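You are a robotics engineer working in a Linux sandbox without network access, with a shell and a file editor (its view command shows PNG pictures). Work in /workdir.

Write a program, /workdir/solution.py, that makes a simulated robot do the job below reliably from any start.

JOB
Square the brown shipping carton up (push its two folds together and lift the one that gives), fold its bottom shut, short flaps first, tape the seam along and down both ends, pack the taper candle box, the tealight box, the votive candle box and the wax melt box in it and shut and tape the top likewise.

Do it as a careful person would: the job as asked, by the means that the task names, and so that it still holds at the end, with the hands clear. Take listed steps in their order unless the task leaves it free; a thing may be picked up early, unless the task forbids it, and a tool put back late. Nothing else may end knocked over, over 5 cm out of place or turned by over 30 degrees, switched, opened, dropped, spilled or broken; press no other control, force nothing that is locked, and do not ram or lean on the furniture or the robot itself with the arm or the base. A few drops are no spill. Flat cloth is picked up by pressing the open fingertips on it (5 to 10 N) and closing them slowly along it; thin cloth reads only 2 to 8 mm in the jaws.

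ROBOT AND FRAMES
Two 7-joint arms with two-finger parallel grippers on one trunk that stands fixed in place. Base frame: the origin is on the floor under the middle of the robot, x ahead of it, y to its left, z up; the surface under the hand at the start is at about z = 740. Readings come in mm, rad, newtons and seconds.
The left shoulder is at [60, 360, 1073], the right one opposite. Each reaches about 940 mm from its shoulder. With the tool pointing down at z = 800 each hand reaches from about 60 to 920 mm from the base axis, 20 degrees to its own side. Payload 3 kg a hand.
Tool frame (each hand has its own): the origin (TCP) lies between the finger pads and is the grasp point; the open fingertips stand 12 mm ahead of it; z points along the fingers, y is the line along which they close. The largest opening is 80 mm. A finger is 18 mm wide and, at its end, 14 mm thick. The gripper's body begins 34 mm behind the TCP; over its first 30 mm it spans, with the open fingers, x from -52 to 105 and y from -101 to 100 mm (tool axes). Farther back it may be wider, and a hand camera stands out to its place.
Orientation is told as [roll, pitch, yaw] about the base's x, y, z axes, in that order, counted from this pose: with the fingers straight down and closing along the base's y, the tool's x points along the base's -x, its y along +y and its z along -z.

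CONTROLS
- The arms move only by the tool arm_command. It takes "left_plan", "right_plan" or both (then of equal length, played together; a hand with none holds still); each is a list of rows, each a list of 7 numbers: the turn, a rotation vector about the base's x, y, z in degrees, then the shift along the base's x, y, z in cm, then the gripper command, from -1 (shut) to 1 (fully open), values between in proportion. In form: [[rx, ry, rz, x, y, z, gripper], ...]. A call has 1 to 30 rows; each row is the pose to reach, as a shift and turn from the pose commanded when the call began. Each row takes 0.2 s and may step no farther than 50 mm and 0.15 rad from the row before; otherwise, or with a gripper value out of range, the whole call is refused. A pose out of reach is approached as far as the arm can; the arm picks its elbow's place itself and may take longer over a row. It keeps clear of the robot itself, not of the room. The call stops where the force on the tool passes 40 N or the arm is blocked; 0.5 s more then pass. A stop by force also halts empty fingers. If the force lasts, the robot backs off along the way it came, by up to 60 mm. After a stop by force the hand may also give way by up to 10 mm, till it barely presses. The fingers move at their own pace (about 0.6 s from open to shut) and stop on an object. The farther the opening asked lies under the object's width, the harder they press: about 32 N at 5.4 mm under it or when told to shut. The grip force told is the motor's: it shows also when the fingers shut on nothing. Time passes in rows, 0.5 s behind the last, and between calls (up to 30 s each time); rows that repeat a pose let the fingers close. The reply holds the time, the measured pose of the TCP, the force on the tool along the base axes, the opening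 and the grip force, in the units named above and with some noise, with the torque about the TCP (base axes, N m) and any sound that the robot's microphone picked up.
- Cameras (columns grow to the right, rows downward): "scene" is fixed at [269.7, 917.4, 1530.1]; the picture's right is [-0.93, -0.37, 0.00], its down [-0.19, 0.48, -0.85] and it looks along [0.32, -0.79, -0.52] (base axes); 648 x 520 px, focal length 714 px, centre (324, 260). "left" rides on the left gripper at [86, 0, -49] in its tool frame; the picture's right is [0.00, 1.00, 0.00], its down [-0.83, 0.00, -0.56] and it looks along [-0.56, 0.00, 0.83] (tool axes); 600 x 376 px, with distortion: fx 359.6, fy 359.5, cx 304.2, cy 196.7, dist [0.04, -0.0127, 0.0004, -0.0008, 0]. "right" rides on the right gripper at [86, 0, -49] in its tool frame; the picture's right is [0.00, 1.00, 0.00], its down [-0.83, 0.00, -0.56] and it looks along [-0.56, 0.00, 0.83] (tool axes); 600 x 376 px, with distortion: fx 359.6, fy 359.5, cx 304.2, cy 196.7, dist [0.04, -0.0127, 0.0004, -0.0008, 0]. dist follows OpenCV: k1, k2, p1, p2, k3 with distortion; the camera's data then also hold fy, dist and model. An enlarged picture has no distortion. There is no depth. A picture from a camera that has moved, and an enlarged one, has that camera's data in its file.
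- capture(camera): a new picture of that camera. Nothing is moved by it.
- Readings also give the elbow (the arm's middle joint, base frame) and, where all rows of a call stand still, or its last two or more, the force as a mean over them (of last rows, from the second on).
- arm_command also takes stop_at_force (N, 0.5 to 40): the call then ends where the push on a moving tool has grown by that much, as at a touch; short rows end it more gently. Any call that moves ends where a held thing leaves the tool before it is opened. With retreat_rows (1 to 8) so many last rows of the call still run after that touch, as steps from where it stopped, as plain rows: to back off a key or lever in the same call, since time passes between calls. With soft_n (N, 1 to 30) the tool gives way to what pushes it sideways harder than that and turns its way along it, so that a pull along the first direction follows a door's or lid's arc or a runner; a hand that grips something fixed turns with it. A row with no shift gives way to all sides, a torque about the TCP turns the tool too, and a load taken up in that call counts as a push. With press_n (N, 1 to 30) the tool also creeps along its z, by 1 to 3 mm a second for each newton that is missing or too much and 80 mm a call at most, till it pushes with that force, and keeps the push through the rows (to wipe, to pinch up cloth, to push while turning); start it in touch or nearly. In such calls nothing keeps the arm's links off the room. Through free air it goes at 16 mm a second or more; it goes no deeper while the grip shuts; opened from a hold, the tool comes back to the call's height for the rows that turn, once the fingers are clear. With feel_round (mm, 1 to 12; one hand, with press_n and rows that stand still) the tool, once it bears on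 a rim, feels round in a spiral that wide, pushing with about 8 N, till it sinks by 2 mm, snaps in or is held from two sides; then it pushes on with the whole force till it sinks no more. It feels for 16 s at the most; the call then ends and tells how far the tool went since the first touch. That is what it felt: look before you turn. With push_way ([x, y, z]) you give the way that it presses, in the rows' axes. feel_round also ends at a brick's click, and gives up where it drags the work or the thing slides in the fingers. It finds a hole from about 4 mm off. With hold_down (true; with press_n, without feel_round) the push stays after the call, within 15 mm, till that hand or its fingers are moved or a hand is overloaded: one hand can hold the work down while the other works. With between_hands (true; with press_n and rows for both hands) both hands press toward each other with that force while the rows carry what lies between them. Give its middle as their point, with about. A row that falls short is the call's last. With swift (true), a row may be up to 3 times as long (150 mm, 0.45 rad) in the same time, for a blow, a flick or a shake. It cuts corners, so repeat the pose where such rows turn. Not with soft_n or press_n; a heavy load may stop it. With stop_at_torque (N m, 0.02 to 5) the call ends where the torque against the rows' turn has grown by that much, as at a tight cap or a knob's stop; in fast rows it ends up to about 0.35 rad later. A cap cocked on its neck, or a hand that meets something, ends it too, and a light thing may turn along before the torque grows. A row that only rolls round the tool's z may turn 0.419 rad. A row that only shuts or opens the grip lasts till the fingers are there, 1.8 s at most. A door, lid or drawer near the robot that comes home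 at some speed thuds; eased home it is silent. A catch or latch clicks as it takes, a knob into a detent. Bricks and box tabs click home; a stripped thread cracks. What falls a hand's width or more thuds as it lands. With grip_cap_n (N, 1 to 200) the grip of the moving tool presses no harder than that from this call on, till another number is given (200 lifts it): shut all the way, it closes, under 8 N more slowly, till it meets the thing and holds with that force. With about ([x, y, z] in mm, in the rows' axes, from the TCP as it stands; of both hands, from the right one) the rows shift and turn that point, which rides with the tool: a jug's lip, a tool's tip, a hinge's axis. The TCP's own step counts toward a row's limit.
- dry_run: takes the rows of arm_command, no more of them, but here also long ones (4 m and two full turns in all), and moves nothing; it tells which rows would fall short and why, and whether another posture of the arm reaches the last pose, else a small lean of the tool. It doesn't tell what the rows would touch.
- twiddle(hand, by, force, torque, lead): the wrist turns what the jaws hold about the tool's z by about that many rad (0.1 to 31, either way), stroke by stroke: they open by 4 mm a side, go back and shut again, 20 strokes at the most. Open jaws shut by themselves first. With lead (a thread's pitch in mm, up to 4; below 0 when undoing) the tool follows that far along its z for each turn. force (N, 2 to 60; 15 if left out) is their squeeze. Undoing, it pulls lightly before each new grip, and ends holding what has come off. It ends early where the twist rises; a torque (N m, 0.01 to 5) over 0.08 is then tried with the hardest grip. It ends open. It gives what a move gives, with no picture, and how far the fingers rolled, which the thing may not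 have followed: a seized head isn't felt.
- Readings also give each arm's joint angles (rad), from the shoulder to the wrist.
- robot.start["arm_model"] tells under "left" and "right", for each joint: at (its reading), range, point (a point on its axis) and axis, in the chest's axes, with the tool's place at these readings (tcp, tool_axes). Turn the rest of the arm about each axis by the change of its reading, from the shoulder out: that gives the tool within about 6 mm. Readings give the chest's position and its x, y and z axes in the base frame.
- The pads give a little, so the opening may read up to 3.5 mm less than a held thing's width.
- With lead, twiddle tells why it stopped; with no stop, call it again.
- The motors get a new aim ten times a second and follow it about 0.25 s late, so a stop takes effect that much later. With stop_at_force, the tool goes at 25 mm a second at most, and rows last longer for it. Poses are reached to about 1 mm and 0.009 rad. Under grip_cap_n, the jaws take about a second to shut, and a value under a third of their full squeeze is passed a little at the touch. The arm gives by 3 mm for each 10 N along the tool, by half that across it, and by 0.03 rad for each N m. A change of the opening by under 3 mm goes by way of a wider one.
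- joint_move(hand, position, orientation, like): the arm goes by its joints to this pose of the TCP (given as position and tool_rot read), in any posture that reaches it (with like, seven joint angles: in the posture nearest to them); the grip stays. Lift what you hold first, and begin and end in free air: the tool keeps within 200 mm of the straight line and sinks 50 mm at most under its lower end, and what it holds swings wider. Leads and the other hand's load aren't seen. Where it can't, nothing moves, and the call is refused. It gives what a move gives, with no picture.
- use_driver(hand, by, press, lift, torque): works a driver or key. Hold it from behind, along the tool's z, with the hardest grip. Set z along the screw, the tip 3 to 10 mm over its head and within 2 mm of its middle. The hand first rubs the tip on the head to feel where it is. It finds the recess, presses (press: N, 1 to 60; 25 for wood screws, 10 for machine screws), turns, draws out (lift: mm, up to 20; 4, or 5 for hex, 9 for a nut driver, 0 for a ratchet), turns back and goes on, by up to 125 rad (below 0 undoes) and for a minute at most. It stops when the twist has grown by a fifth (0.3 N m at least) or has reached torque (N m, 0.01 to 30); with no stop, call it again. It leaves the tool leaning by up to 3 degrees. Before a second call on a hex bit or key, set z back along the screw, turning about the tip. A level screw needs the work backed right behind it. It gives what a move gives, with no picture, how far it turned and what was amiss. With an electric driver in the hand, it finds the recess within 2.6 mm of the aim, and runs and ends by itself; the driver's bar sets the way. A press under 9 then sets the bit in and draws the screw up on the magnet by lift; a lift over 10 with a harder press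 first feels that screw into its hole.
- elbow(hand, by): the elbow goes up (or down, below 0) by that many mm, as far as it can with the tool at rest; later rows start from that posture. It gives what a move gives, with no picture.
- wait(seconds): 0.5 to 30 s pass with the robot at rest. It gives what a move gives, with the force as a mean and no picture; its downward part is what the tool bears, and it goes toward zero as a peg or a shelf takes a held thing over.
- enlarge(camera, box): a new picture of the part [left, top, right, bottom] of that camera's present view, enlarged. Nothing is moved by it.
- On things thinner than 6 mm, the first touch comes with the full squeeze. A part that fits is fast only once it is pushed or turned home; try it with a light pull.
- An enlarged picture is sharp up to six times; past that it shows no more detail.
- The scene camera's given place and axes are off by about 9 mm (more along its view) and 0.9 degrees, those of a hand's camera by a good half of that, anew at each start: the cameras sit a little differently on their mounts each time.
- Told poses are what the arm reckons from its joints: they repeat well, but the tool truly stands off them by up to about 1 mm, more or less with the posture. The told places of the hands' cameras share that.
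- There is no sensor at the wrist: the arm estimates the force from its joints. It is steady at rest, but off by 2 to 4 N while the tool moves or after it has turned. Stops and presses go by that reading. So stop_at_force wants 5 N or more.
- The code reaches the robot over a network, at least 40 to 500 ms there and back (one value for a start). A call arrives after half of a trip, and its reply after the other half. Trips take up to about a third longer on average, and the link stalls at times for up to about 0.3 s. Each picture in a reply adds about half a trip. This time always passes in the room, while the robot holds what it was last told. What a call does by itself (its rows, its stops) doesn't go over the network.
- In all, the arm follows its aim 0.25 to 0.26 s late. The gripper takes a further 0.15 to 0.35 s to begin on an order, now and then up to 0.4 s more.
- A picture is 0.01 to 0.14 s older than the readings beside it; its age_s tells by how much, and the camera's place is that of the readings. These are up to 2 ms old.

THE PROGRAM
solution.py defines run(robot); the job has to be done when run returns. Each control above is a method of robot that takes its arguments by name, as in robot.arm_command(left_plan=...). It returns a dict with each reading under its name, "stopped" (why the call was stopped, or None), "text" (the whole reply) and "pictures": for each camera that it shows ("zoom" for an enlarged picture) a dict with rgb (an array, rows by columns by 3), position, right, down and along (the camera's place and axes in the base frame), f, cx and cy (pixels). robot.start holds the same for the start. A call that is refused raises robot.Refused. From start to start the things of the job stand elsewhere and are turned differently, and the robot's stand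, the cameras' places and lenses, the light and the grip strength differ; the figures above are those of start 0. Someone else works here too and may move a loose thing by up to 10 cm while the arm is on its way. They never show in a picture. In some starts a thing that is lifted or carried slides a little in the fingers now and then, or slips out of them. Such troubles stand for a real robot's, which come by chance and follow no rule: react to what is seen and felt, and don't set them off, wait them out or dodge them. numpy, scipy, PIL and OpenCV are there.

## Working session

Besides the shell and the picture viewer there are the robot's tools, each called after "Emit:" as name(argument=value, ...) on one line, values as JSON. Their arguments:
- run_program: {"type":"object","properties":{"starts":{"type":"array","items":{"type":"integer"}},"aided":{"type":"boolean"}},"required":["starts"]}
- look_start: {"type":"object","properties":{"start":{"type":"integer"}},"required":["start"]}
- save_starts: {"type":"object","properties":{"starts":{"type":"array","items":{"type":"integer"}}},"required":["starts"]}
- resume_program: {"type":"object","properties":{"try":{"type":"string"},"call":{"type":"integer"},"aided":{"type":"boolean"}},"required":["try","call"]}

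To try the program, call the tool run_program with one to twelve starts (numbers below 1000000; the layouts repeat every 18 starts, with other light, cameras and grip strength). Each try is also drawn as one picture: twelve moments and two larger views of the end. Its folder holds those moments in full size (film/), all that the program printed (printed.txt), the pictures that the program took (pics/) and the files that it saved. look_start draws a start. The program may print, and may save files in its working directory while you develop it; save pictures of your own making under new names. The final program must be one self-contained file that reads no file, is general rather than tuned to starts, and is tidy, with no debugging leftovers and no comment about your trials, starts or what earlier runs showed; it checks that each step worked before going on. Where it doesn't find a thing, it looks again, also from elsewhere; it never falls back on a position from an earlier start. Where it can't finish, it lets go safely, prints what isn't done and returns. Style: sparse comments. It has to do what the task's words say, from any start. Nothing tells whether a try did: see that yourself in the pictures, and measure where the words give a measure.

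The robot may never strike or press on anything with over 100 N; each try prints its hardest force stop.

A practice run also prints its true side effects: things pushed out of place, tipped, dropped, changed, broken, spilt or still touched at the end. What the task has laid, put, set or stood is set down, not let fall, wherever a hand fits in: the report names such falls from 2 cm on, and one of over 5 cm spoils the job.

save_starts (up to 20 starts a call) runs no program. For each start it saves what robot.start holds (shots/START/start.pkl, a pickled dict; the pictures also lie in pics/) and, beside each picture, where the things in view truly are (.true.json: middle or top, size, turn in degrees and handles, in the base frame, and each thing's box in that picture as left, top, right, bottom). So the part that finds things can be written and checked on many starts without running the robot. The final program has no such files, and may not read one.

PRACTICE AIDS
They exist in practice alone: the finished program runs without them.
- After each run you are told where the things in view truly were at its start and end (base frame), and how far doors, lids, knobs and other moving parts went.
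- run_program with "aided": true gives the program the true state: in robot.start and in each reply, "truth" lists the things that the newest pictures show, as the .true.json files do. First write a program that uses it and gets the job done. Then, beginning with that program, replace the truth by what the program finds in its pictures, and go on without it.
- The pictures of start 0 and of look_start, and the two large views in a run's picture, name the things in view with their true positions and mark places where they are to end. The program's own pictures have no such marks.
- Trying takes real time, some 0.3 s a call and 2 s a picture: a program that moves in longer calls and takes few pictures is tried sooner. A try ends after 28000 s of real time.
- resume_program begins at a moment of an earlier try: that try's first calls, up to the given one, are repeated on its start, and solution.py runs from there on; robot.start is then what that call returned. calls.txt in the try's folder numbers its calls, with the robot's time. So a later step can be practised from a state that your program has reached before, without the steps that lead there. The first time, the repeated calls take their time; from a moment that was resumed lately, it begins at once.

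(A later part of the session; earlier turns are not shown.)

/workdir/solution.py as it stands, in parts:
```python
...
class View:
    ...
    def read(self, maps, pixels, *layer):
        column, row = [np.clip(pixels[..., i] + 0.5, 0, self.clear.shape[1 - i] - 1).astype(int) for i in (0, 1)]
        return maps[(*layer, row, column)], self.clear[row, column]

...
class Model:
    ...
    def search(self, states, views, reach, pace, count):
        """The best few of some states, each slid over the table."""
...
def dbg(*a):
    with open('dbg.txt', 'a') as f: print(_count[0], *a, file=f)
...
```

Emit:
run_program(starts=[165,166,169,153,156,158,163,160])

```text
start 165: the program ran to its end; ended at 253 s after 133 calls; force stops 0; side effects: none; picture: runs/077_start165/film.png
truly, at the start (base frame, mm): brown shipping carton middle [562.0, 153.0, 742.0], turned -105.0 degrees; taper candle box middle [600.0, -254.0, 753.0], turned 5.0 degrees; brown shipping carton inside top [519.0, 165.0, 828.0], turned -105.0 degrees; tealight box middle [705.0, -76.0, 757.0], turned -89.0 degrees; votive candle box middle [773.0, -277.0, 761.0], turned -140.0 degrees; wax melt box middle [841.0, -57.0, 754.0], turned -128.0 degrees; brown shipping carton left bottom flap middle [484.0, 210.0, 749.0], turned to 0.0 degrees (shut 90.0, open 0.0); brown shipping carton front bottom flap middle [471.0, 177.0, 742.0], turned to 0.0 degrees (shut 90.0, open 0.0); brown shipping carton left wall middle [571.0, 187.0, 749.0], turned to 2.0 degrees (shut 90.0, open 0.0); brown shipping carton left top flap middle [658.0, 164.0, 749.0], turned to 0.0 degrees (shut 90.0, open 0.0); brown shipping carton front top flap middle [652.0, 129.0, 742.0], turned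 to 0.0 degrees (shut 90.0, open 0.0); brown shipping carton back bottom flap middle [428.0, 13.0, 752.0], turned to 0.0 degrees (shut 90.0, open 0.0); brown shipping carton back wall middle [518.0, -11.0, 752.0], turned to 178.0 degrees (shut 90.0, open 0.0); brown shipping carton back top flap middle [609.0, -35.0, 752.0], turned to 0.0 degrees (shut 90.0, open 0.0); red tape gun middle [766.0, 293.0, 769.0], turned -84.0 degrees
truly, at the end (base frame, mm): brown shipping carton middle [562.0, 153.0, 742.0], turned -105.0 degrees; taper candle box middle [600.0, -254.0, 753.0], turned 5.0 degrees; brown shipping carton inside top [519.0, 165.0, 828.0], turned -105.0 degrees; tealight box middle [705.0, -76.0, 757.0], turned -89.0 degrees; votive candle box middle [773.0, -277.0, 761.0], turned -140.0 degrees; wax melt box middle [841.0, -57.0, 754.0], turned -128.0 degrees; brown shipping carton right top flap middle [597.0, -68.0, 745.0], turned to -0.0 degrees (shut 90.0, open 0.0); brown shipping carton left bottom flap middle [484.0, 210.0, 749.0], turned to 0.0 degrees (shut 90.0, open 0.0); brown shipping carton right wall middle [509.0, -45.0, 745.0], turned to 2.0 degrees (shut 90.0, open 0.0); brown shipping carton back top flap middle [609.0, -35.0, 752.0], turned to 0.0 degrees (shut 90.0, open 0.0); brown shipping carton back wall middle [518.0, -11.0, 752.0], turned to 178.0 degrees (shut 90.0, open 0.0); brown shipping carton left wall middle [571.0, 187.0, 749.0], turned to 2.0 degrees (shut 90.0, open 0.0); brown shipping carton front bottom flap middle [471.0, 177.0, 742.0], turned to 0.0 degrees (shut 90.0, open 0.0)
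truly, parts that move: brown shipping carton left bottom flap turns from 90 (shut) to 0 (open) degrees: 0 at the start, 0 to 0 on the way, 0 at the end; brown shipping carton front bottom flap turns from 90 (shut) to 0 (open) degrees: 0 at the start, 0 to 0 on the way, 0 at the end; brown shipping carton left wall turns from 90 (shut) to 0 (open) degrees: 2 at the start, 2 to 2 on the way, 2 at the end; brown shipping carton left top flap turns from 90 (shut) to 0 (open) degrees: 0 at the start, 0 to 0 on the way, 0 at the end; brown shipping carton front top flap turns from 90 (shut) to 0 (open) degrees: 0 at the start, 0 to 0 on the way, 0 at the end; brown shipping carton back bottom flap turns from 90 (shut) to 0 (open) degrees: 0 at the start, 0 to 0 on the way, 0 at the end; brown shipping carton back wall turns from 90 (shut) to 0 (open) degrees: 178 at the start, 178 to 178 on the way, 178 at the end; brown shipping carton back top flap turns from 90 (shut) to 0 (open) degrees: 0 at the start, 0 to 0 on the way, 0 at the end

start 166: the program ran to its end; ended at 230 s after 137 calls; force stops 0; side effects: none; picture: runs/077_start166/film.png
truly, at the start (base frame, mm): brown shipping carton middle [530.0, 105.0, 742.0], turned -90.0 degrees; taper candle box middle [564.0, -319.0, 753.0], turned 118.0 degrees; brown shipping carton inside top [485.0, 105.0, 828.0], turned -90.0 degrees; tealight box middle [818.0, -17.0, 757.0], turned 93.0 degrees; votive candle box middle [725.0, -66.0, 761.0], turned -173.0 degrees; wax melt box middle [702.0, -293.0, 754.0], turned 58.0 degrees; brown shipping carton right wall middle [530.0, -100.0, 745.0], turned to 2.0 degrees (shut 90.0, open 0.0); brown shipping carton back wall middle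 [530.0, -65.0, 752.0], turned to 178.0 degrees (shut 90.0, open 0.0); brown shipping carton right top flap middle [620.0, -100.0, 745.0], turned to -0.0 degrees (shut 90.0, open 0.0); brown shipping carton back top flap middle [624.0, -65.0, 752.0], turned to 0.0 degrees (shut 90.0, open 0.0); brown shipping carton back bottom flap middle [436.0, -65.0, 752.0], turned to 0.0 degrees (shut 90.0, open 0.0); red tape gun middle [754.0, 271.0, 769.0], turned -80.0 degrees; brown shipping carton left top flap middle [620.0, 140.0, 749.0], turned to 0.0 degrees (shut 90.0, open 0.0); brown shipping carton left wall middle [530.0, 140.0, 749.0], turned to 2.0 degrees (shut 90.0, open 0.0); brown shipping carton front top flap middle [624.0, 105.0, 742.0], turned to 0.0 degrees (shut 90.0, open 0.0); brown shipping carton left bottom flap middle [440.0, 140.0, 749.0], turned to 0.0 degrees (shut 90.0, open 0.0)
truly, at the end (base frame, mm): brown shipping carton middle [530.0, 105.0, 742.0], turned -90.0 degrees; taper candle box middle [564.0, -319.0, 753.0], turned 118.0 degrees; brown shipping carton inside top [485.0, 105.0, 828.0], turned -90.0 degrees; tealight box middle [818.0, -17.0, 757.0], turned 93.0 degrees; votive candle box middle [725.0, -66.0, 761.0], turned -173.0 degrees; wax melt box middle [702.0, -293.0, 754.0], turned 58.0 degrees; brown shipping carton right wall middle [530.0, -100.0, 745.0], turned to 2.0 degrees (shut 90.0, open 0.0); brown shipping carton right top flap middle [620.0, -100.0, 745.0], turned to -0.0 degrees (shut 90.0, open 0.0); brown shipping carton back wall middle [530.0, -65.0, 752.0], turned to 178.0 degrees (shut 90.0, open 0.0); brown shipping carton back top flap middle [624.0, -65.0, 752.0], turned to 0.0 degrees (shut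 90.0, open 0.0); brown shipping carton back bottom flap middle [436.0, -65.0, 752.0], turned to 0.0 degrees (shut 90.0, open 0.0)
truly, parts that move: brown shipping carton right wall turns from 90 (shut) to 0 (open) degrees: 2 at the start, 2 to 2 on the way, 2 at the end; brown shipping carton back wall turns from 90 (shut) to 0 (open) degrees: 178 at the start, 178 to 178 on the way, 178 at the end; brown shipping carton right top flap turns from 90 (shut) to 0 (open) degrees: -0 at the start, -0 to -0 on the way, -0 at the end; brown shipping carton back top flap turns from 90 (shut) to 0 (open) degrees: 0 at the start, 0 to 0 on the way, 0 at the end; brown shipping carton back bottom flap turns from 90 (shut) to 0 (open) degrees: 0 at the start, 0 to 0 on the way, 0 at the end; brown shipping carton left top flap turns from 90 (shut) to 0 (open) degrees: 0 at the start, 0 to 0 on the way, 0 at the end; brown shipping carton left wall turns from 90 (shut) to 0 (open) degrees: 2 at the start, 2 to 2 on the way, 2 at the end; brown shipping carton front top flap turns from 90 (shut) to 0 (open) degrees: 0 at the start, 0 to 0 on the way, 0 at the end

start 169: the program ran to its end; ended at 252 s after 155 calls; force stops 0; side effects: none; picture: runs/077_start169/film.png
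truly, at the start (base frame, mm): brown shipping carton middle [545.0, 81.0, 742.0], turned -80.0 degrees; taper candle box middle [408.0, -386.0, 753.0], turned 141.0 degrees; brown shipping carton inside top [501.0, 73.0, 828.0], turned -80.0 degrees; tealight box middle [810.0, -28.0, 757.0], turned 76.0 degrees; votive candle box middle [646.0, -272.0, 761.0], turned 14.0 degrees; wax melt box middle [820.0, -380.0, 754.0], turned -7.0 degrees; brown shipping carton left wall middle [539.0, 116.0, 749.0], turned to 2.0 degrees (shut 90.0, open 0.0); brown shipping carton left bottom flap middle [450.0, 100.0, 749.0], turned to 0.0 degrees (shut 90.0, open 0.0); brown shipping carton left top flap middle [627.0, 132.0, 749.0], turned to 0.0 degrees (shut 90.0, open 0.0); brown shipping carton front bottom flap middle [452.0, 65.0, 742.0], turned to 0.0 degrees (shut 90.0, open 0.0); brown shipping carton front top flap middle [637.0, 98.0, 742.0], turned to 0.0 degrees (shut 90.0, open 0.0); brown shipping carton right wall middle [581.0, -121.0, 745.0], turned to 2.0 degrees (shut 90.0, open 0.0); brown shipping carton back wall middle [575.0, -86.0, 752.0], turned to 178.0 degrees (shut 90.0, open 0.0); brown shipping carton right top flap middle [669.0, -105.0, 745.0], turned to -0.0 degrees (shut 90.0, open 0.0); red tape gun middle [767.0, 278.0, 769.0], turned -99.0 degrees; brown shipping carton back bottom flap middle [482.0, -102.0, 752.0], turned to 0.0 degrees (shut 90.0, open 0.0)
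truly, at the end (base frame, mm): brown shipping carton middle [545.0, 81.0, 742.0], turned -80.0 degrees; taper candle box middle [408.0, -386.0, 753.0], turned 141.0 degrees; brown shipping carton inside top [501.0, 73.0, 828.0], turned -80.0 degrees; tealight box middle [810.0, -28.0, 757.0], turned 76.0 degrees; votive candle box middle [646.0, -272.0, 761.0], turned 14.0 degrees; wax melt box middle [820.0, -380.0, 754.0], turned -7.0 degrees; brown shipping carton right bottom flap middle [492.0, -136.0, 745.0], turned to -0.0 degrees (shut 90.0, open 0.0); brown shipping carton right wall middle [581.0, -121.0, 745.0], turned to 2.0 degrees (shut 90.0, open 0.0); brown shipping carton back bottom flap middle [482.0, -102.0, 752.0], turned to 0.0 degrees (shut 90.0, open 0.0); brown shipping carton back wall middle [575.0, -86.0, 752.0], turned to 178.0 degrees (shut 90.0, open 0.0); brown shipping carton right top flap middle [669.0, -105.0, 745.0], turned to -0.0 degrees (shut 90.0, open 0.0); brown shipping carton back top flap middle [667.0, -70.0, 752.0], turned to 0.0 degrees (shut 90.0, open 0.0)
truly, parts that move: brown shipping carton left wall turns from 90 (shut) to 0 (open) degrees: 2 at the start, 2 to 2 on the way, 2 at the end; brown shipping carton left bottom flap turns from 90 (shut) to 0 (open) degrees: 0 at the start, 0 to 0 on the way, 0 at the end; brown shipping carton left top flap turns from 90 (shut) to 0 (open) degrees: 0 at the start, 0 to 0 on the way, 0 at the end; brown shipping carton front bottom flap turns from 90 (shut) to 0 (open) degrees: 0 at the start, 0 to 0 on the way, 0 at the end; brown shipping carton front top flap turns from 90 (shut) to 0 (open) degrees: 0 at the start, 0 to 0 on the way, 0 at the end; brown shipping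 carton right wall turns from 90 (shut) to 0 (open) degrees: 2 at the start, 2 to 2 on the way, 2 at the end; brown shipping carton back wall turns from 90 (shut) to 0 (open) degrees: 178 at the start, 178 to 178 on the way, 178 at the end; brown shipping carton right top flap turns from 90 (shut) to 0 (open) degrees: -0 at the start, -0 to -0 on the way, -0 at the end

start 153: the program ran to its end; ended at 272 s after 153 calls; force stops 0; side effects: none; picture: runs/077_start153/film.png
truly, at the start (base frame, mm): brown shipping carton middle [551.0, 148.0, 742.0], turned -115.0 degrees; taper candle box middle [416.0, -375.0, 753.0], turned 156.0 degrees; brown shipping carton inside top [510.0, 167.0, 828.0], turned -115.0 degrees; tealight box middle [773.0, -202.0, 757.0], turned -138.0 degrees; votive candle box middle [443.0, -263.0, 761.0], turned 17.0 degrees; wax melt box middle [724.0, -349.0, 754.0], turned -179.0 degrees; brown shipping carton left wall middle [565.0, 180.0, 749.0], turned to 2.0 degrees (shut 90.0, open 0.0); brown shipping carton left bottom flap middle [484.0, 218.0, 749.0], turned to 0.0 degrees (shut 90.0, open 0.0); brown shipping carton front bottom flap middle [466.0, 188.0, 742.0], turned to 0.0 degrees (shut 90.0, open 0.0); brown shipping carton left top flap middle [647.0, 142.0, 749.0], turned to 0.0 degrees (shut 90.0, open 0.0); brown shipping carton front top flap middle [636.0, 109.0, 742.0], turned to 0.0 degrees (shut 90.0, open 0.0); brown shipping carton right top flap middle [546.0, -76.0, 745.0], turned to -0.0 degrees (shut 90.0, open 0.0); red tape gun middle [771.0, 255.0, 769.0], turned -82.0 degrees; brown shipping carton back top flap middle [564.0, -46.0, 752.0], turned to 0.0 degrees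 (shut 90.0, open 0.0); brown shipping carton right wall middle [464.0, -38.0, 745.0], turned to 2.0 degrees (shut 90.0, open 0.0); brown shipping carton back wall middle [479.0, -6.0, 752.0], turned to 178.0 degrees (shut 90.0, open 0.0)
truly, at the end (base frame, mm): brown shipping carton middle [551.0, 148.0, 742.0], turned -115.0 degrees; taper candle box middle [416.0, -375.0, 753.0], turned 156.0 degrees; brown shipping carton inside top [510.0, 167.0, 828.0], turned -115.0 degrees; tealight box middle [773.0, -202.0, 757.0], turned -138.0 degrees; votive candle box middle [443.0, -263.0, 761.0], turned 17.0 degrees; wax melt box middle [724.0, -349.0, 754.0], turned -179.0 degrees; brown shipping carton right top flap middle [546.0, -76.0, 745.0], turned to -0.0 degrees (shut 90.0, open 0.0); brown shipping carton left bottom flap middle [484.0, 218.0, 749.0], turned to 0.0 degrees (shut 90.0, open 0.0); brown shipping carton back top flap middle [564.0, -46.0, 752.0], turned to 0.0 degrees (shut 90.0, open 0.0); brown shipping carton front bottom flap middle [466.0, 188.0, 742.0], turned to 0.0 degrees (shut 90.0, open 0.0)
truly, parts that move: brown shipping carton left wall turns from 90 (shut) to 0 (open) degrees: 2 at the start, 2 to 2 on the way, 2 at the end; brown shipping carton left bottom flap turns from 90 (shut) to 0 (open) degrees: 0 at the start, 0 to 0 on the way, 0 at the end; brown shipping carton front bottom flap turns from 90 (shut) to 0 (open) degrees: 0 at the start, 0 to 0 on the way, 0 at the end; brown shipping carton left top flap turns from 90 (shut) to 0 (open) degrees: 0 at the start, 0 to 0 on the way, 0 at the end; brown shipping carton front top flap turns from 90 (shut) to 0 (open) degrees: 0 at the start, 0 to 0 on the way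, 0 at the end; brown shipping carton right top flap turns from 90 (shut) to 0 (open) degrees: -0 at the start, -0 to -0 on the way, -0 at the end; brown shipping carton back top flap turns from 90 (shut) to 0 (open) degrees: 0 at the start, 0 to 0 on the way, 0 at the end; brown shipping carton right wall turns from 90 (shut) to 0 (open) degrees: 2 at the start, 2 to 2 on the way, 2 at the end

start 156: the program ran to its end; ended at 227 s after 136 calls; force stops 0; side effects: none; picture: runs/077_start156/film.png
truly, at the start (base frame, mm): brown shipping carton middle [510.0, 182.0, 742.0], turned 89.0 degrees; taper candle box middle [591.0, -30.0, 753.0], turned 26.0 degrees; brown shipping carton inside top [554.0, 181.0, 829.0], turned 89.0 degrees; tealight box middle [769.0, -303.0, 757.0], turned -178.0 degrees; votive candle box middle [535.0, -224.0, 761.0], turned 67.0 degrees; wax melt box middle [824.0, -206.0, 754.0], turned -116.0 degrees; brown shipping carton left wall middle [509.0, 147.0, 749.0], turned to 2.0 degrees (shut 90.0, open 0.0); brown shipping carton left top flap middle [419.0, 148.0, 749.0], turned to 0.0 degrees (shut 90.0, open 0.0); brown shipping carton front top flap middle [416.0, 183.0, 742.0], turned to -0.0 degrees (shut 90.0, open 0.0); brown shipping carton left bottom flap middle [599.0, 145.0, 749.0], turned to 0.0 degrees (shut 90.0, open 0.0); brown shipping carton front bottom flap middle [604.0, 180.0, 742.0], turned to -0.0 degrees (shut 90.0, open 0.0); brown shipping carton back wall middle [512.0, 352.0, 752.0], turned to 178.0 degrees (shut 90.0, open 0.0); brown shipping carton back top flap middle [419.0, 353.0, 752.0], turned to 0.0 degrees (shut 90.0, open 0.0); brown shipping carton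 right wall middle [513.0, 387.0, 745.0], turned to 2.0 degrees (shut 90.0, open 0.0); brown shipping carton back bottom flap middle [606.0, 350.0, 752.0], turned to 0.0 degrees (shut 90.0, open 0.0); brown shipping carton right top flap middle [423.0, 388.0, 745.0], turned to -0.0 degrees (shut 90.0, open 0.0)
truly, at the end (base frame, mm): brown shipping carton middle [510.0, 182.0, 742.0], turned 89.0 degrees; taper candle box middle [591.0, -30.0, 753.0], turned 26.0 degrees; brown shipping carton inside top [554.0, 181.0, 829.0], turned 89.0 degrees; tealight box middle [769.0, -303.0, 757.0], turned -178.0 degrees; votive candle box middle [535.0, -224.0, 761.0], turned 67.0 degrees; wax melt box middle [824.0, -206.0, 754.0], turned -116.0 degrees; brown shipping carton right wall middle [513.0, 387.0, 745.0], turned to 2.0 degrees (shut 90.0, open 0.0); brown shipping carton back wall middle [512.0, 352.0, 752.0], turned to 178.0 degrees (shut 90.0, open 0.0); brown shipping carton right top flap middle [423.0, 388.0, 745.0], turned to -0.0 degrees (shut 90.0, open 0.0); brown shipping carton back top flap middle [419.0, 353.0, 752.0], turned to 0.0 degrees (shut 90.0, open 0.0); brown shipping carton right bottom flap middle [603.0, 386.0, 745.0], turned to -0.0 degrees (shut 90.0, open 0.0); brown shipping carton back bottom flap middle [606.0, 350.0, 752.0], turned to 0.0 degrees (shut 90.0, open 0.0)
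truly, parts that move: brown shipping carton left wall turns from 90 (shut) to 0 (open) degrees: 2 at the start, 2 to 2 on the way, 2 at the end; brown shipping carton left top flap turns from 90 (shut) to 0 (open) degrees: 0 at the start, 0 to 0 on the way, 0 at the end; brown shipping carton front top flap turns from 90 (shut) to 0 (open) degrees: -0 at the start, -0 to -0 on the way, -0 at the end; brown shipping carton left bottom flap turns from 90 (shut) to 0 (open) degrees: 0 at the start, 0 to 0 on the way, 0 at the end; brown shipping carton front bottom flap turns from 90 (shut) to 0 (open) degrees: -0 at the start, -0 to -0 on the way, -0 at the end; brown shipping carton back wall turns from 90 (shut) to 0 (open) degrees: 178 at the start, 178 to 178 on the way, 178 at the end; brown shipping carton back top flap turns from 90 (shut) to 0 (open) degrees: 0 at the start, 0 to 0 on the way, 0 at the end; brown shipping carton right wall turns from 90 (shut) to 0 (open) degrees: 2 at the start, 2 to 2 on the way, 2 at the end

start 158: the program ran to its end; ended at 250 s after 138 calls; force stops 0; side effects: none; picture: runs/077_start158/film.png
truly, at the start (base frame, mm): brown shipping carton middle [592.0, 82.0, 742.0], turned -82.0 degrees; taper candle box middle [506.0, -334.0, 753.0], turned -123.0 degrees; brown shipping carton inside top [548.0, 76.0, 828.0], turned -82.0 degrees; tealight box middle [885.0, -47.0, 757.0], turned -78.0 degrees; votive candle box middle [652.0, -313.0, 761.0], turned 19.0 degrees; wax melt box middle [739.0, -420.0, 754.0], turned -95.0 degrees; brown shipping carton left wall middle [587.0, 116.0, 749.0], turned to 2.0 degrees (shut 90.0, open 0.0); brown shipping carton left top flap middle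 [676.0, 128.0, 749.0], turned to 0.0 degrees (shut 90.0, open 0.0); brown shipping carton left bottom flap middle [498.0, 104.0, 749.0], turned to 0.0 degrees (shut 90.0, open 0.0); brown shipping carton front top flap middle [685.0, 94.0, 742.0], turned to 0.0 degrees (shut 90.0, open 0.0); brown shipping carton front bottom flap middle [499.0, 69.0, 742.0], turned to 0.0 degrees (shut 90.0, open 0.0); brown shipping carton back wall middle [615.0, -87.0, 752.0], turned to 178.0 degrees (shut 90.0, open 0.0); brown shipping carton back top flap middle [708.0, -74.0, 752.0], turned to 0.0 degrees (shut 90.0, open 0.0); brown shipping carton back bottom flap middle [522.0, -99.0, 752.0], turned to 0.0 degrees (shut 90.0, open 0.0); brown shipping carton right wall middle [619.0, -122.0, 745.0], turned to 2.0 degrees (shut 90.0, open 0.0); brown shipping carton right top flap middle [708.0, -110.0, 745.0], turned to -0.0 degrees (shut 90.0, open 0.0)
truly, at the end (base frame, mm): brown shipping carton middle [592.0, 82.0, 742.0], turned -82.0 degrees; taper candle box middle [506.0, -334.0, 753.0], turned -123.0 degrees; brown shipping carton inside top [548.0, 76.0, 828.0], turned -82.0 degrees; tealight box middle [885.0, -47.0, 757.0], turned -78.0 degrees; votive candle box middle [652.0, -313.0, 761.0], turned 19.0 degrees; wax melt box middle [739.0, -420.0, 754.0], turned -95.0 degrees; brown shipping carton right bottom flap middle [530.0, -134.0, 745.0], turned to -0.0 degrees (shut 90.0, open 0.0); brown shipping carton back bottom flap middle [522.0, -99.0, 752.0], turned to 0.0 degrees (shut 90.0, open 0.0); brown shipping carton right wall middle [619.0, -122.0, 745.0], turned to 2.0 degrees (shut 90.0, open 0.0); brown shipping carton back wall middle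 [615.0, -87.0, 752.0], turned to 178.0 degrees (shut 90.0, open 0.0); brown shipping carton right top flap middle [708.0, -110.0, 745.0], turned to -0.0 degrees (shut 90.0, open 0.0); brown shipping carton back top flap middle [708.0, -74.0, 752.0], turned to 0.0 degrees (shut 90.0, open 0.0)
truly, parts that move: brown shipping carton left wall turns from 90 (shut) to 0 (open) degrees: 2 at the start, 2 to 2 on the way, 2 at the end; brown shipping carton left top flap turns from 90 (shut) to 0 (open) degrees: 0 at the start, 0 to 0 on the way, 0 at the end; brown shipping carton left bottom flap turns from 90 (shut) to 0 (open) degrees: 0 at the start, 0 to 0 on the way, 0 at the end; brown shipping carton front top flap turns from 90 (shut) to 0 (open) degrees: 0 at the start, 0 to 0 on the way, 0 at the end; brown shipping carton front bottom flap turns from 90 (shut) to 0 (open) degrees: 0 at the start, 0 to 0 on the way, 0 at the end; brown shipping carton back wall turns from 90 (shut) to 0 (open) degrees: 178 at the start, 178 to 178 on the way, 178 at the end; brown shipping carton back top flap turns from 90 (shut) to 0 (open) degrees: 0 at the start, 0 to 0 on the way, 0 at the end; brown shipping carton back bottom flap turns from 90 (shut) to 0 (open) degrees: 0 at the start, 0 to 0 on the way, 0 at the end

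start 163: the program ran to its end; ended at 264 s after 153 calls; force stops 0; side effects: none; picture: runs/077_start163/film.png
truly, at the start (base frame, mm): taper candle box middle [392.0, -411.0, 753.0], turned -147.0 degrees; brown shipping carton inside top [352.0, 12.0, 828.0], turned -81.0 degrees; tealight box middle [688.0, -181.0, 757.0], turned -116.0 degrees; votive candle box middle [737.0, -352.0, 761.0], turned 109.0 degrees; wax melt box middle [526.0, -518.0, 754.0], turned 88.0 degrees; red tape gun middle [684.0, 223.0, 769.0], turned -84.0 degrees; brown shipping carton left top flap middle [480.0, 67.0, 749.0], turned to 0.0 degrees (shut 90.0, open 0.0); brown shipping carton front top flap middle [489.0, 33.0, 742.0], turned to 0.0 degrees (shut 90.0, open 0.0); brown shipping carton left wall middle [391.0, 54.0, 749.0], turned to 2.0 degrees (shut 90.0, open 0.0); brown shipping carton back top flap middle [515.0, -135.0, 752.0], turned to 0.0 degrees (shut 90.0, open 0.0); carton leaflet middle [939.0, -57.0, 873.0], turned -94.0 degrees; brown shipping carton right top flap middle [516.0, -170.0, 745.0], turned to -0.0 degrees (shut 90.0, open 0.0); brown shipping carton right wall middle [427.0, -184.0, 745.0], turned to 2.0 degrees (shut 90.0, open 0.0); brown shipping carton back wall middle [422.0, -149.0, 752.0], turned to 178.0 degrees (shut 90.0, open 0.0); brown shipping carton left bottom flap middle [302.0, 40.0, 749.0], turned to 0.0 degrees (shut 90.0, open 0.0); brown shipping carton front bottom flap middle [304.0, 5.0, 742.0], turned to 0.0 degrees (shut 90.0, open 0.0)
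truly, at the end (base frame, mm): brown shipping carton middle [396.0, 19.0, 742.0], turned -81.0 degrees; taper candle box middle [392.0, -411.0, 753.0], turned -147.0 degrees; brown shipping carton inside top [352.0, 12.0, 828.0], turned -81.0 degrees; tealight box middle [688.0, -181.0, 757.0], turned -116.0 degrees; votive candle box middle [737.0, -352.0, 761.0], turned 109.0 degrees; wax melt box middle [526.0, -518.0, 754.0], turned 88.0 degrees; brown shipping carton right top flap middle [516.0, -170.0, 745.0], turned to -0.0 degrees (shut 90.0, open 0.0); brown shipping carton back top flap middle [515.0, -135.0, 752.0], turned to 0.0 degrees (shut 90.0, open 0.0); brown shipping carton back wall middle [422.0, -149.0, 752.0], turned to 178.0 degrees (shut 90.0, open 0.0); brown shipping carton back bottom flap middle [329.0, -163.0, 752.0], turned to 0.0 degrees (shut 90.0, open 0.0)
truly, parts that move: brown shipping carton left top flap turns from 90 (shut) to 0 (open) degrees: 0 at the start, 0 to 0 on the way, 0 at the end; brown shipping carton front top flap turns from 90 (shut) to 0 (open) degrees: 0 at the start, 0 to 0 on the way, 0 at the end; brown shipping carton left wall turns from 90 (shut) to 0 (open) degrees: 2 at the start, 2 to 2 on the way, 2 at the end; brown shipping carton back top flap turns from 90 (shut) to 0 (open) degrees: 0 at the start, 0 to 0 on the way, 0 at the end; brown shipping carton right top flap turns from 90 (shut) to 0 (open) degrees: -0 at the start, -0 to -0 on the way, -0 at the end; brown shipping carton right wall turns from 90 (shut) to 0 (open) degrees: 2 at the start, 2 to 2 on the way, 2 at the end; brown shipping carton back wall turns from 90 (shut) to 0 (open) degrees: 178 at the start, 178 to 178 on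 the way, 178 at the end; brown shipping carton left bottom flap turns from 90 (shut) to 0 (open) degrees: 0 at the start, 0 to 0 on the way, 0 at the end

start 160: the program ran to its end; ended at 243 s after 136 calls; force stops 0; side effects: none; picture: runs/077_start160/film.png
truly, at the start (base frame, mm): brown shipping carton middle [597.0, 77.0, 742.0], turned -95.0 degrees; taper candle box middle [578.0, -400.0, 753.0], turned -30.0 degrees; brown shipping carton inside top [553.0, 81.0, 829.0], turned -95.0 degrees; tealight box middle [852.0, 4.0, 757.0], turned 147.0 degrees; votive candle box middle [852.0, -287.0, 761.0], turned 111.0 degrees; wax melt box middle [784.0, -430.0, 754.0], turned -23.0 degrees; brown shipping carton left bottom flap middle [510.0, 119.0, 749.0], turned to 0.0 degrees (shut 90.0, open 0.0); brown shipping carton front bottom flap middle [503.0, 85.0, 742.0], turned to -0.0 degrees (shut 90.0, open 0.0); brown shipping carton left wall middle [600.0, 112.0, 749.0], turned to 2.0 degrees (shut 90.0, open 0.0); brown shipping carton right top flap middle [670.0, -135.0, 745.0], turned to -0.0 degrees (shut 90.0, open 0.0); brown shipping carton right wall middle [580.0, -128.0, 745.0], turned to 2.0 degrees (shut 90.0, open 0.0); brown shipping carton back top flap middle [677.0, -100.0, 752.0], turned to 0.0 degrees (shut 90.0, open 0.0); brown shipping carton back wall middle [583.0, -92.0, 752.0], turned to 178.0 degrees (shut 90.0, open 0.0); brown shipping carton back bottom flap middle [490.0, -85.0, 752.0], turned to 0.0 degrees (shut 90.0, open 0.0); brown shipping carton left top flap middle [689.0, 105.0, 749.0], turned to 0.0 degrees (shut 90.0, open 0.0); brown shipping carton front top flap middle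 [691.0, 69.0, 742.0], turned to -0.0 degrees (shut 90.0, open 0.0)
truly, at the end (base frame, mm): brown shipping carton middle [597.0, 77.0, 742.0], turned -95.0 degrees; taper candle box middle [578.0, -400.0, 753.0], turned -30.0 degrees; brown shipping carton inside top [553.0, 81.0, 829.0], turned -95.0 degrees; tealight box middle [852.0, 4.0, 757.0], turned 147.0 degrees; votive candle box middle [852.0, -287.0, 761.0], turned 111.0 degrees; wax melt box middle [784.0, -430.0, 754.0], turned -23.0 degrees; brown shipping carton right wall middle [580.0, -128.0, 745.0], turned to 2.0 degrees (shut 90.0, open 0.0); brown shipping carton right bottom flap middle [491.0, -120.0, 745.0], turned to -0.0 degrees (shut 90.0, open 0.0); brown shipping carton back wall middle [583.0, -92.0, 752.0], turned to 178.0 degrees (shut 90.0, open 0.0); brown shipping carton back bottom flap middle [490.0, -85.0, 752.0], turned to 0.0 degrees (shut 90.0, open 0.0); brown shipping carton right top flap middle [670.0, -135.0, 745.0], turned to -0.0 degrees (shut 90.0, open 0.0); brown shipping carton back top flap middle [677.0, -100.0, 752.0], turned to 0.0 degrees (shut 90.0, open 0.0)
truly, parts that move: brown shipping carton left bottom flap turns from 90 (shut) to 0 (open) degrees: 0 at the start, 0 to 0 on the way, 0 at the end; brown shipping carton front bottom flap turns from 90 (shut) to 0 (open) degrees: -0 at the start, -0 to -0 on the way, -0 at the end; brown shipping carton left wall turns from 90 (shut) to 0 (open) degrees: 2 at the start, 2 to 2 on the way, 2 at the end; brown shipping carton right top flap turns from 90 (shut) to 0 (open) degrees: -0 at the start, -0 to -0 on the way, -0 at the end; brown shipping carton right wall turns from 90 (shut) to 0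 (open) degrees: 2 at the start, 2 to 2 on the way, 2 at the end; brown shipping carton back top flap turns from 90 (shut) to 0 (open) degrees: 0 at the start, 0 to 0 on the way, 0 at the end; brown shipping carton back wall turns from 90 (shut) to 0 (open) degrees: 178 at the start, 178 to 178 on the way, 178 at the end; brown shipping carton back bottom flap turns from 90 (shut) to 0 (open) degrees: 0 at the start, 0 to 0 on the way, 0 at the end
```

```bash
cd /workdir && cat runs/077_*/printed.txt; cat > /tmp/e.py <<'E'
import glob,re,ast,numpy as np
for d in sorted(glob.glob('runs/077_*')):
    t=open(d+'/dbg.txt').read(); wall=int(re.search(r'survey (\d+) (-\d+)',t)[2])
    ls=[l for l in open(d+'/log.txt') if l.split()[1]=='r']
    P=[[ast.literal_eval(x) for x in re.findall(r'\[.*?\]',l)] for l in ls]
    ey=np.array([p[4][1] for p in P]); i=ey.argmin()
    print(d[5:],wall,'elbow min',ey[i],'call',ls[i].split()[0],P[i][0],P[i][3], [l[:90] for l in t.split('\n') if '!!' in l][:3])
E
python3 /tmp/e.py; ./mk final && rm -rf dev/src078 && cp -r src dev/src078 && python3 -m pyflakes solution.py 2>&1 | head; awk 'length>135' solution.py | wc -l
```

```text
077_start153 -532 elbow min -412.0 call 74 [520.0, -377.0, 1080.0] [0.54, -0.31, -0.54, 2.34, -0.18, 1.08, -3.0] []
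077_start156 -534 elbow min -394.0 call 69 [529.0, -328.0, 1081.0] [0.51, -0.26, -0.42, 2.31, -0.12, 1.08, -1.34] []
077_start158 -532 elbow min -386.0 call 92 [549.0, -292.0, 1084.0] [0.55, -0.22, -0.41, 2.28, -0.03, 1.01, -0.81] []
077_start160 -532 elbow min -396.0 call 46 [551.0, -293.0, 1086.0] [0.68, -0.23, -0.55, 2.27, -0.05, 1.01, -0.91] []
077_start163 -584 elbow min -403.0 call 75 [494.0, -428.0, 1081.0] [0.28, -0.36, -0.41, 2.4, -0.16, 1.09, -3.01] []
077_start165 -534 elbow min -400.0 call 45 [551.0, -293.0, 1087.0] [0.74, -0.24, -0.59, 2.26, -0.06, 1.02, -0.9] []
077_start166 -534 elbow min -390.0 call 47 [551.0, -292.0, 1086.0] [0.61, -0.22, -0.48, 2.27, -0.03, 1.01, -0.92] []
077_start169 -534 elbow min -417.0 call 74 [514.0, -389.0, 1007.0] [0.69, -0.26, -0.74, 2.46, -0.22, 0.89, -2.85] []
python3.13: No module named pyflakes
3
```

```bash
cd /workdir && cat src/a_base.py src/b_arms.py src/c_fit.py src/c_eyes.py src/d_job.py | cmp - solution.py && echo clean && grep -cE "dbg|pickle|open\(|truth" solution.py
```

```text
clean
0
```

Emit:
run_program(starts=[165,170,171,172,173,174,175,176,177,178,179,180])

```text
start 165: the program ran to its end; ended at 1266 s after 592 calls; force stops 0; side effects: none; picture: runs/078_start165/film.png
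truly, at the start (base frame, mm): brown shipping carton middle [562.0, 153.0, 742.0], turned -105.0 degrees; taper candle box middle [600.0, -254.0, 753.0], turned 5.0 degrees; brown shipping carton inside top [519.0, 165.0, 828.0], turned -105.0 degrees; tealight box middle [705.0, -76.0, 757.0], turned -89.0 degrees; votive candle box middle [773.0, -277.0, 761.0], turned -140.0 degrees; wax melt box middle [841.0, -57.0, 754.0], turned -128.0 degrees; brown shipping carton left bottom flap middle [484.0, 210.0, 749.0], turned to 0.0 degrees (shut 90.0, open 0.0); brown shipping carton front bottom flap middle [471.0, 177.0, 742.0], turned to 0.0 degrees (shut 90.0, open 0.0); brown shipping carton left wall middle [571.0, 187.0, 749.0], turned to 2.0 degrees (shut 90.0, open 0.0); brown shipping carton left top flap middle [658.0, 164.0, 749.0], turned to 0.0 degrees (shut 90.0, open 0.0); brown shipping carton front top flap middle [652.0, 129.0, 742.0], turned to 0.0 degrees (shut 90.0, open 0.0); brown shipping carton back bottom flap middle [428.0, 13.0, 752.0], turned to 0.0 degrees (shut 90.0, open 0.0); brown shipping carton back wall middle [518.0, -11.0, 752.0], turned to 178.0 degrees (shut 90.0, open 0.0); brown shipping carton back top flap middle [609.0, -35.0, 752.0], turned to 0.0 degrees (shut 90.0, open 0.0); red tape gun middle [766.0, 293.0, 769.0], turned -84.0 degrees
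truly, at the end (base frame, mm): brown shipping carton middle [473.0, 133.0, 792.0], turned 22.0 degrees; brown shipping carton back top flap middle [523.0, 13.0, 843.0], turned to 90.3 degrees (shut 90.0, open 0.0); brown shipping carton back wall middle [539.0, -27.0, 792.0], turned to 90.7 degrees (shut 90.0, open 0.0); brown shipping carton left top flap middle [433.0, 24.0, 839.0], turned to 90.0 degrees (shut 90.0, open 0.0); brown shipping carton front top flap middle [489.0, 93.0, 843.0], turned to 90.2 degrees (shut 90.0, open 0.0); brown shipping carton left wall middle [393.0, 8.0, 792.0], turned to 89.3 degrees (shut 90.0, open 0.0)
truly, parts that move: brown shipping carton left bottom flap turns from 90 (shut) to 0 (open) degrees: 0 at the start, 0 to 121.6 on the way, 89.7 at the end; brown shipping carton front bottom flap turns from 90 (shut) to 0 (open) degrees: 0 at the start, -1.5 to 90.3 on the way, 90 at the end; brown shipping carton left wall turns from 90 (shut) to 0 (open) degrees: 2 at the start, 2 to 135 on the way, 89.3 at the end; brown shipping carton left top flap turns from 90 (shut) to 0 (open) degrees: 0 at the start, 0 to 103.8 on the way, 90 at the end; brown shipping carton front top flap turns from 90 (shut) to 0 (open) degrees: 0 at the start, -0.3 to 90.3 on the way, 90.2 at the end; brown shipping carton back bottom flap turns from 90 (shut) to 0 (open) degrees: 0 at the start, -2.9 to 90.3 on the way, 90 at the end; brown shipping carton back wall turns from 90 (shut) to 0 (open) degrees: 178 at the start, 45 to 178 on the way, 90.7 at the end; brown shipping carton back top flap turns from 90 (shut) to 0 (open) degrees: 0 at the start, -2 to 90.3 on the way, 90.3 at the end

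start 170: the program ran to its end; ended at 1319 s after 581 calls; force stops 0; side effects: none; picture: runs/078_start170/film.png
truly, at the start (base frame, mm): brown shipping carton middle [486.0, 33.0, 742.0], turned -67.0 degrees; taper candle box middle [462.0, -467.0, 753.0], turned -57.0 degrees; brown shipping carton inside top [445.0, 15.0, 828.0], turned -67.0 degrees; tealight box middle [813.0, -171.0, 757.0], turned 144.0 degrees; votive candle box middle [635.0, -348.0, 761.0], turned -5.0 degrees; wax melt box middle [822.0, -454.0, 754.0], turned -132.0 degrees; brown shipping carton right bottom flap middle [483.0, -191.0, 745.0], turned to -0.0 degrees (shut 90.0, open 0.0); brown shipping carton back bottom flap middle [466.0, -160.0, 752.0], turned to 0.0 degrees (shut 90.0, open 0.0); brown shipping carton left top flap middle [555.0, 100.0, 749.0], turned to 0.0 degrees (shut 90.0, open 0.0); brown shipping carton front top flap middle [572.0, 69.0, 742.0], turned to 0.0 degrees (shut 90.0, open 0.0); brown shipping carton back wall middle [552.0, -124.0, 752.0], turned to 178.0 degrees (shut 90.0, open 0.0); brown shipping carton left wall middle [472.0, 65.0, 749.0], turned to 2.0 degrees (shut 90.0, open 0.0); red tape gun middle [770.0, 138.0, 769.0], turned -79.0 degrees; brown shipping carton back top flap middle [638.0, -87.0, 752.0], turned to 0.0 degrees (shut 90.0, open 0.0); brown shipping carton left bottom flap middle [389.0, 30.0, 749.0], turned to 0.0 degrees (shut 90.0, open 0.0); brown shipping carton front bottom flap middle [399.0, -4.0, 742.0], turned to 0.0 degrees (shut 90.0, open 0.0)
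truly, at the end (base frame, mm): brown shipping carton middle [465.0, 110.0, 792.0], turned 22.0 degrees; brown shipping carton back top flap middle [516.0, -10.0, 843.0], turned to 90.3 degrees (shut 90.0, open 0.0); brown shipping carton back wall middle [532.0, -50.0, 792.0], turned to 90.7 degrees (shut 90.0, open 0.0); brown shipping carton right top flap middle [572.0, 59.0, 839.0], turned to 90.0 degrees (shut 90.0, open 0.0); brown shipping carton front top flap middle [482.0, 70.0, 843.0], turned to 90.2 degrees (shut 90.0, open 0.0)
truly, parts that move: brown shipping carton right bottom flap turns from 90 (shut) to 0 (open) degrees: -0 at the start, -0 to 120.5 on the way, 89.7 at the end; brown shipping carton back bottom flap turns from 90 (shut) to 0 (open) degrees: 0 at the start, -3 to 90.3 on the way, 90 at the end; brown shipping carton left top flap turns from 90 (shut) to 0 (open) degrees: 0 at the start, 0 to 103.8 on the way, 90 at the end; brown shipping carton front top flap turns from 90 (shut) to 0 (open) degrees: 0 at the start, -0.5 to 90.3 on the way, 90.2 at the end; brown shipping carton back wall turns from 90 (shut) to 0 (open) degrees: 178 at the start, 47.9 to 178 on the way, 90.7 at the end; brown shipping carton left wall turns from 90 (shut) to 0 (open) degrees: 2 at the start, 2 to 132.1 on the way, 89.3 at the end; brown shipping carton back top flap turns from 90 (shut) to 0 (open) degrees: 0 at the start, -2.3 to 90.3 on the way, 90.3 at the end; brown shipping carton left bottom flap turns from 90 (shut) to 0 (open) degrees: 0 at the start, 0 to 120.4 on the way, 89.7 at the end

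start 171: the program ran to its end; ended at 1115 s after 595 calls; force stops 0; side effects: none; picture: runs/078_start171/film.png
truly, at the start (base frame, mm): brown shipping carton middle [551.0, 148.0, 742.0], turned -115.0 degrees; taper candle box middle [416.0, -375.0, 753.0], turned 156.0 degrees; brown shipping carton inside top [510.0, 167.0, 828.0], turned -115.0 degrees; tealight box middle [773.0, -202.0, 757.0], turned -138.0 degrees; votive candle box middle [443.0, -263.0, 761.0], turned 17.0 degrees; wax melt box middle [724.0, -349.0, 754.0], turned -179.0 degrees; brown shipping carton left wall middle [565.0, 180.0, 749.0], turned to 2.0 degrees (shut 90.0, open 0.0); brown shipping carton left bottom flap middle [484.0, 218.0, 749.0], turned to 0.0 degrees (shut 90.0, open 0.0); brown shipping carton front bottom flap middle [466.0, 188.0, 742.0], turned to 0.0 degrees (shut 90.0, open 0.0); brown shipping carton left top flap middle [647.0, 142.0, 749.0], turned to 0.0 degrees (shut 90.0, open 0.0); brown shipping carton front top flap middle [636.0, 109.0, 742.0], turned to 0.0 degrees (shut 90.0, open 0.0); red tape gun middle [771.0, 255.0, 769.0], turned -82.0 degrees; brown shipping carton back wall middle [479.0, -6.0, 752.0], turned to 178.0 degrees (shut 90.0, open 0.0); brown shipping carton back bottom flap middle [394.0, 34.0, 752.0], turned to 0.0 degrees (shut 90.0, open 0.0); brown shipping carton right top flap middle [546.0, -76.0, 745.0], turned to -0.0 degrees (shut 90.0, open 0.0); brown shipping carton back top flap middle [564.0, -46.0, 752.0], turned to 0.0 degrees (shut 90.0, open 0.0)
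truly, at the end (base frame, mm): brown shipping carton middle [470.0, 128.0, 792.0], turned 20.0 degrees; brown shipping carton back top flap middle [517.0, 6.0, 843.0], turned to 90.3 degrees (shut 90.0, open 0.0); brown shipping carton back wall middle [533.0, -34.0, 792.0], turned to 90.7 degrees (shut 90.0, open 0.0); brown shipping carton front top flap middle [485.0, 87.0, 843.0], turned to 90.2 degrees (shut 90.0, open 0.0)
truly, parts that move: brown shipping carton left wall turns from 90 (shut) to 0 (open) degrees: 2 at the start, 2 to 132.9 on the way, 89.3 at the end; brown shipping carton left bottom flap turns from 90 (shut) to 0 (open) degrees: 0 at the start, 0 to 120.2 on the way, 89.7 at the end; brown shipping carton front bottom flap turns from 90 (shut) to 0 (open) degrees: 0 at the start, -1.5 to 90.3 on the way, 90 at the end; brown shipping carton left top flap turns from 90 (shut) to 0 (open) degrees: 0 at the start, -0.1 to 103.8 on the way, 90 at the end; brown shipping carton front top flap turns from 90 (shut) to 0 (open) degrees: 0 at the start, -0.6 to 90.3 on the way, 90.2 at the end; brown shipping carton back wall turns from 90 (shut) to 0 (open) degrees: 178 at the start, 47.1 to 178 on the way, 90.7 at the end; brown shipping carton back bottom flap turns from 90 (shut) to 0 (open) degrees: 0 at the start, -3.1 to 90.3 on the way, 90 at the end; brown shipping carton right top flap turns from 90 (shut) to 0 (open) degrees: -0 at the start, -0 to 110.1 on the way, 90 at the end

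start 172: the program ran to its end; ended at 1377 s after 637 calls; force stops 0; side effects: none; picture: runs/078_start172/film.png
truly, at the start (base frame, mm): brown shipping carton middle [504.0, 92.0, 742.0], turned -90.0 degrees; taper candle box middle [544.0, -382.0, 753.0], turned 136.0 degrees; brown shipping carton inside top [460.0, 92.0, 829.0], turned -90.0 degrees; tealight box middle [792.0, -183.0, 757.0], turned 134.0 degrees; votive candle box middle [824.0, -326.0, 761.0], turned 159.0 degrees; wax melt box middle [617.0, -507.0, 754.0], turned -165.0 degrees; brown shipping carton left wall middle [504.0, 127.0, 749.0], turned to 2.0 degrees (shut 90.0, open 0.0); brown shipping carton left bottom flap middle [414.0, 127.0, 749.0], turned to 0.0 degrees (shut 90.0, open 0.0); brown shipping carton left top flap middle [594.0, 128.0, 749.0], turned to 0.0 degrees (shut 90.0, open 0.0); brown shipping carton front bottom flap middle [410.0, 92.0, 742.0], turned to -0.0 degrees (shut 90.0, open 0.0); brown shipping carton front top flap middle [598.0, 92.0, 742.0], turned to -0.0 degrees (shut 90.0, open 0.0); brown shipping carton right bottom flap middle [415.0, -113.0, 745.0], turned to -0.0 degrees (shut 90.0, open 0.0); brown shipping carton right wall middle [505.0, -113.0, 745.0], turned to 2.0 degrees (shut 90.0, open 0.0); brown shipping carton back bottom flap middle [411.0, -78.0, 752.0], turned to 0.0 degrees (shut 90.0, open 0.0); brown shipping carton back wall middle [505.0, -78.0, 752.0], turned to 178.0 degrees (shut 90.0, open 0.0); brown shipping carton right top flap middle [595.0, -113.0, 745.0], turned to -0.0 degrees (shut 90.0, open 0.0)
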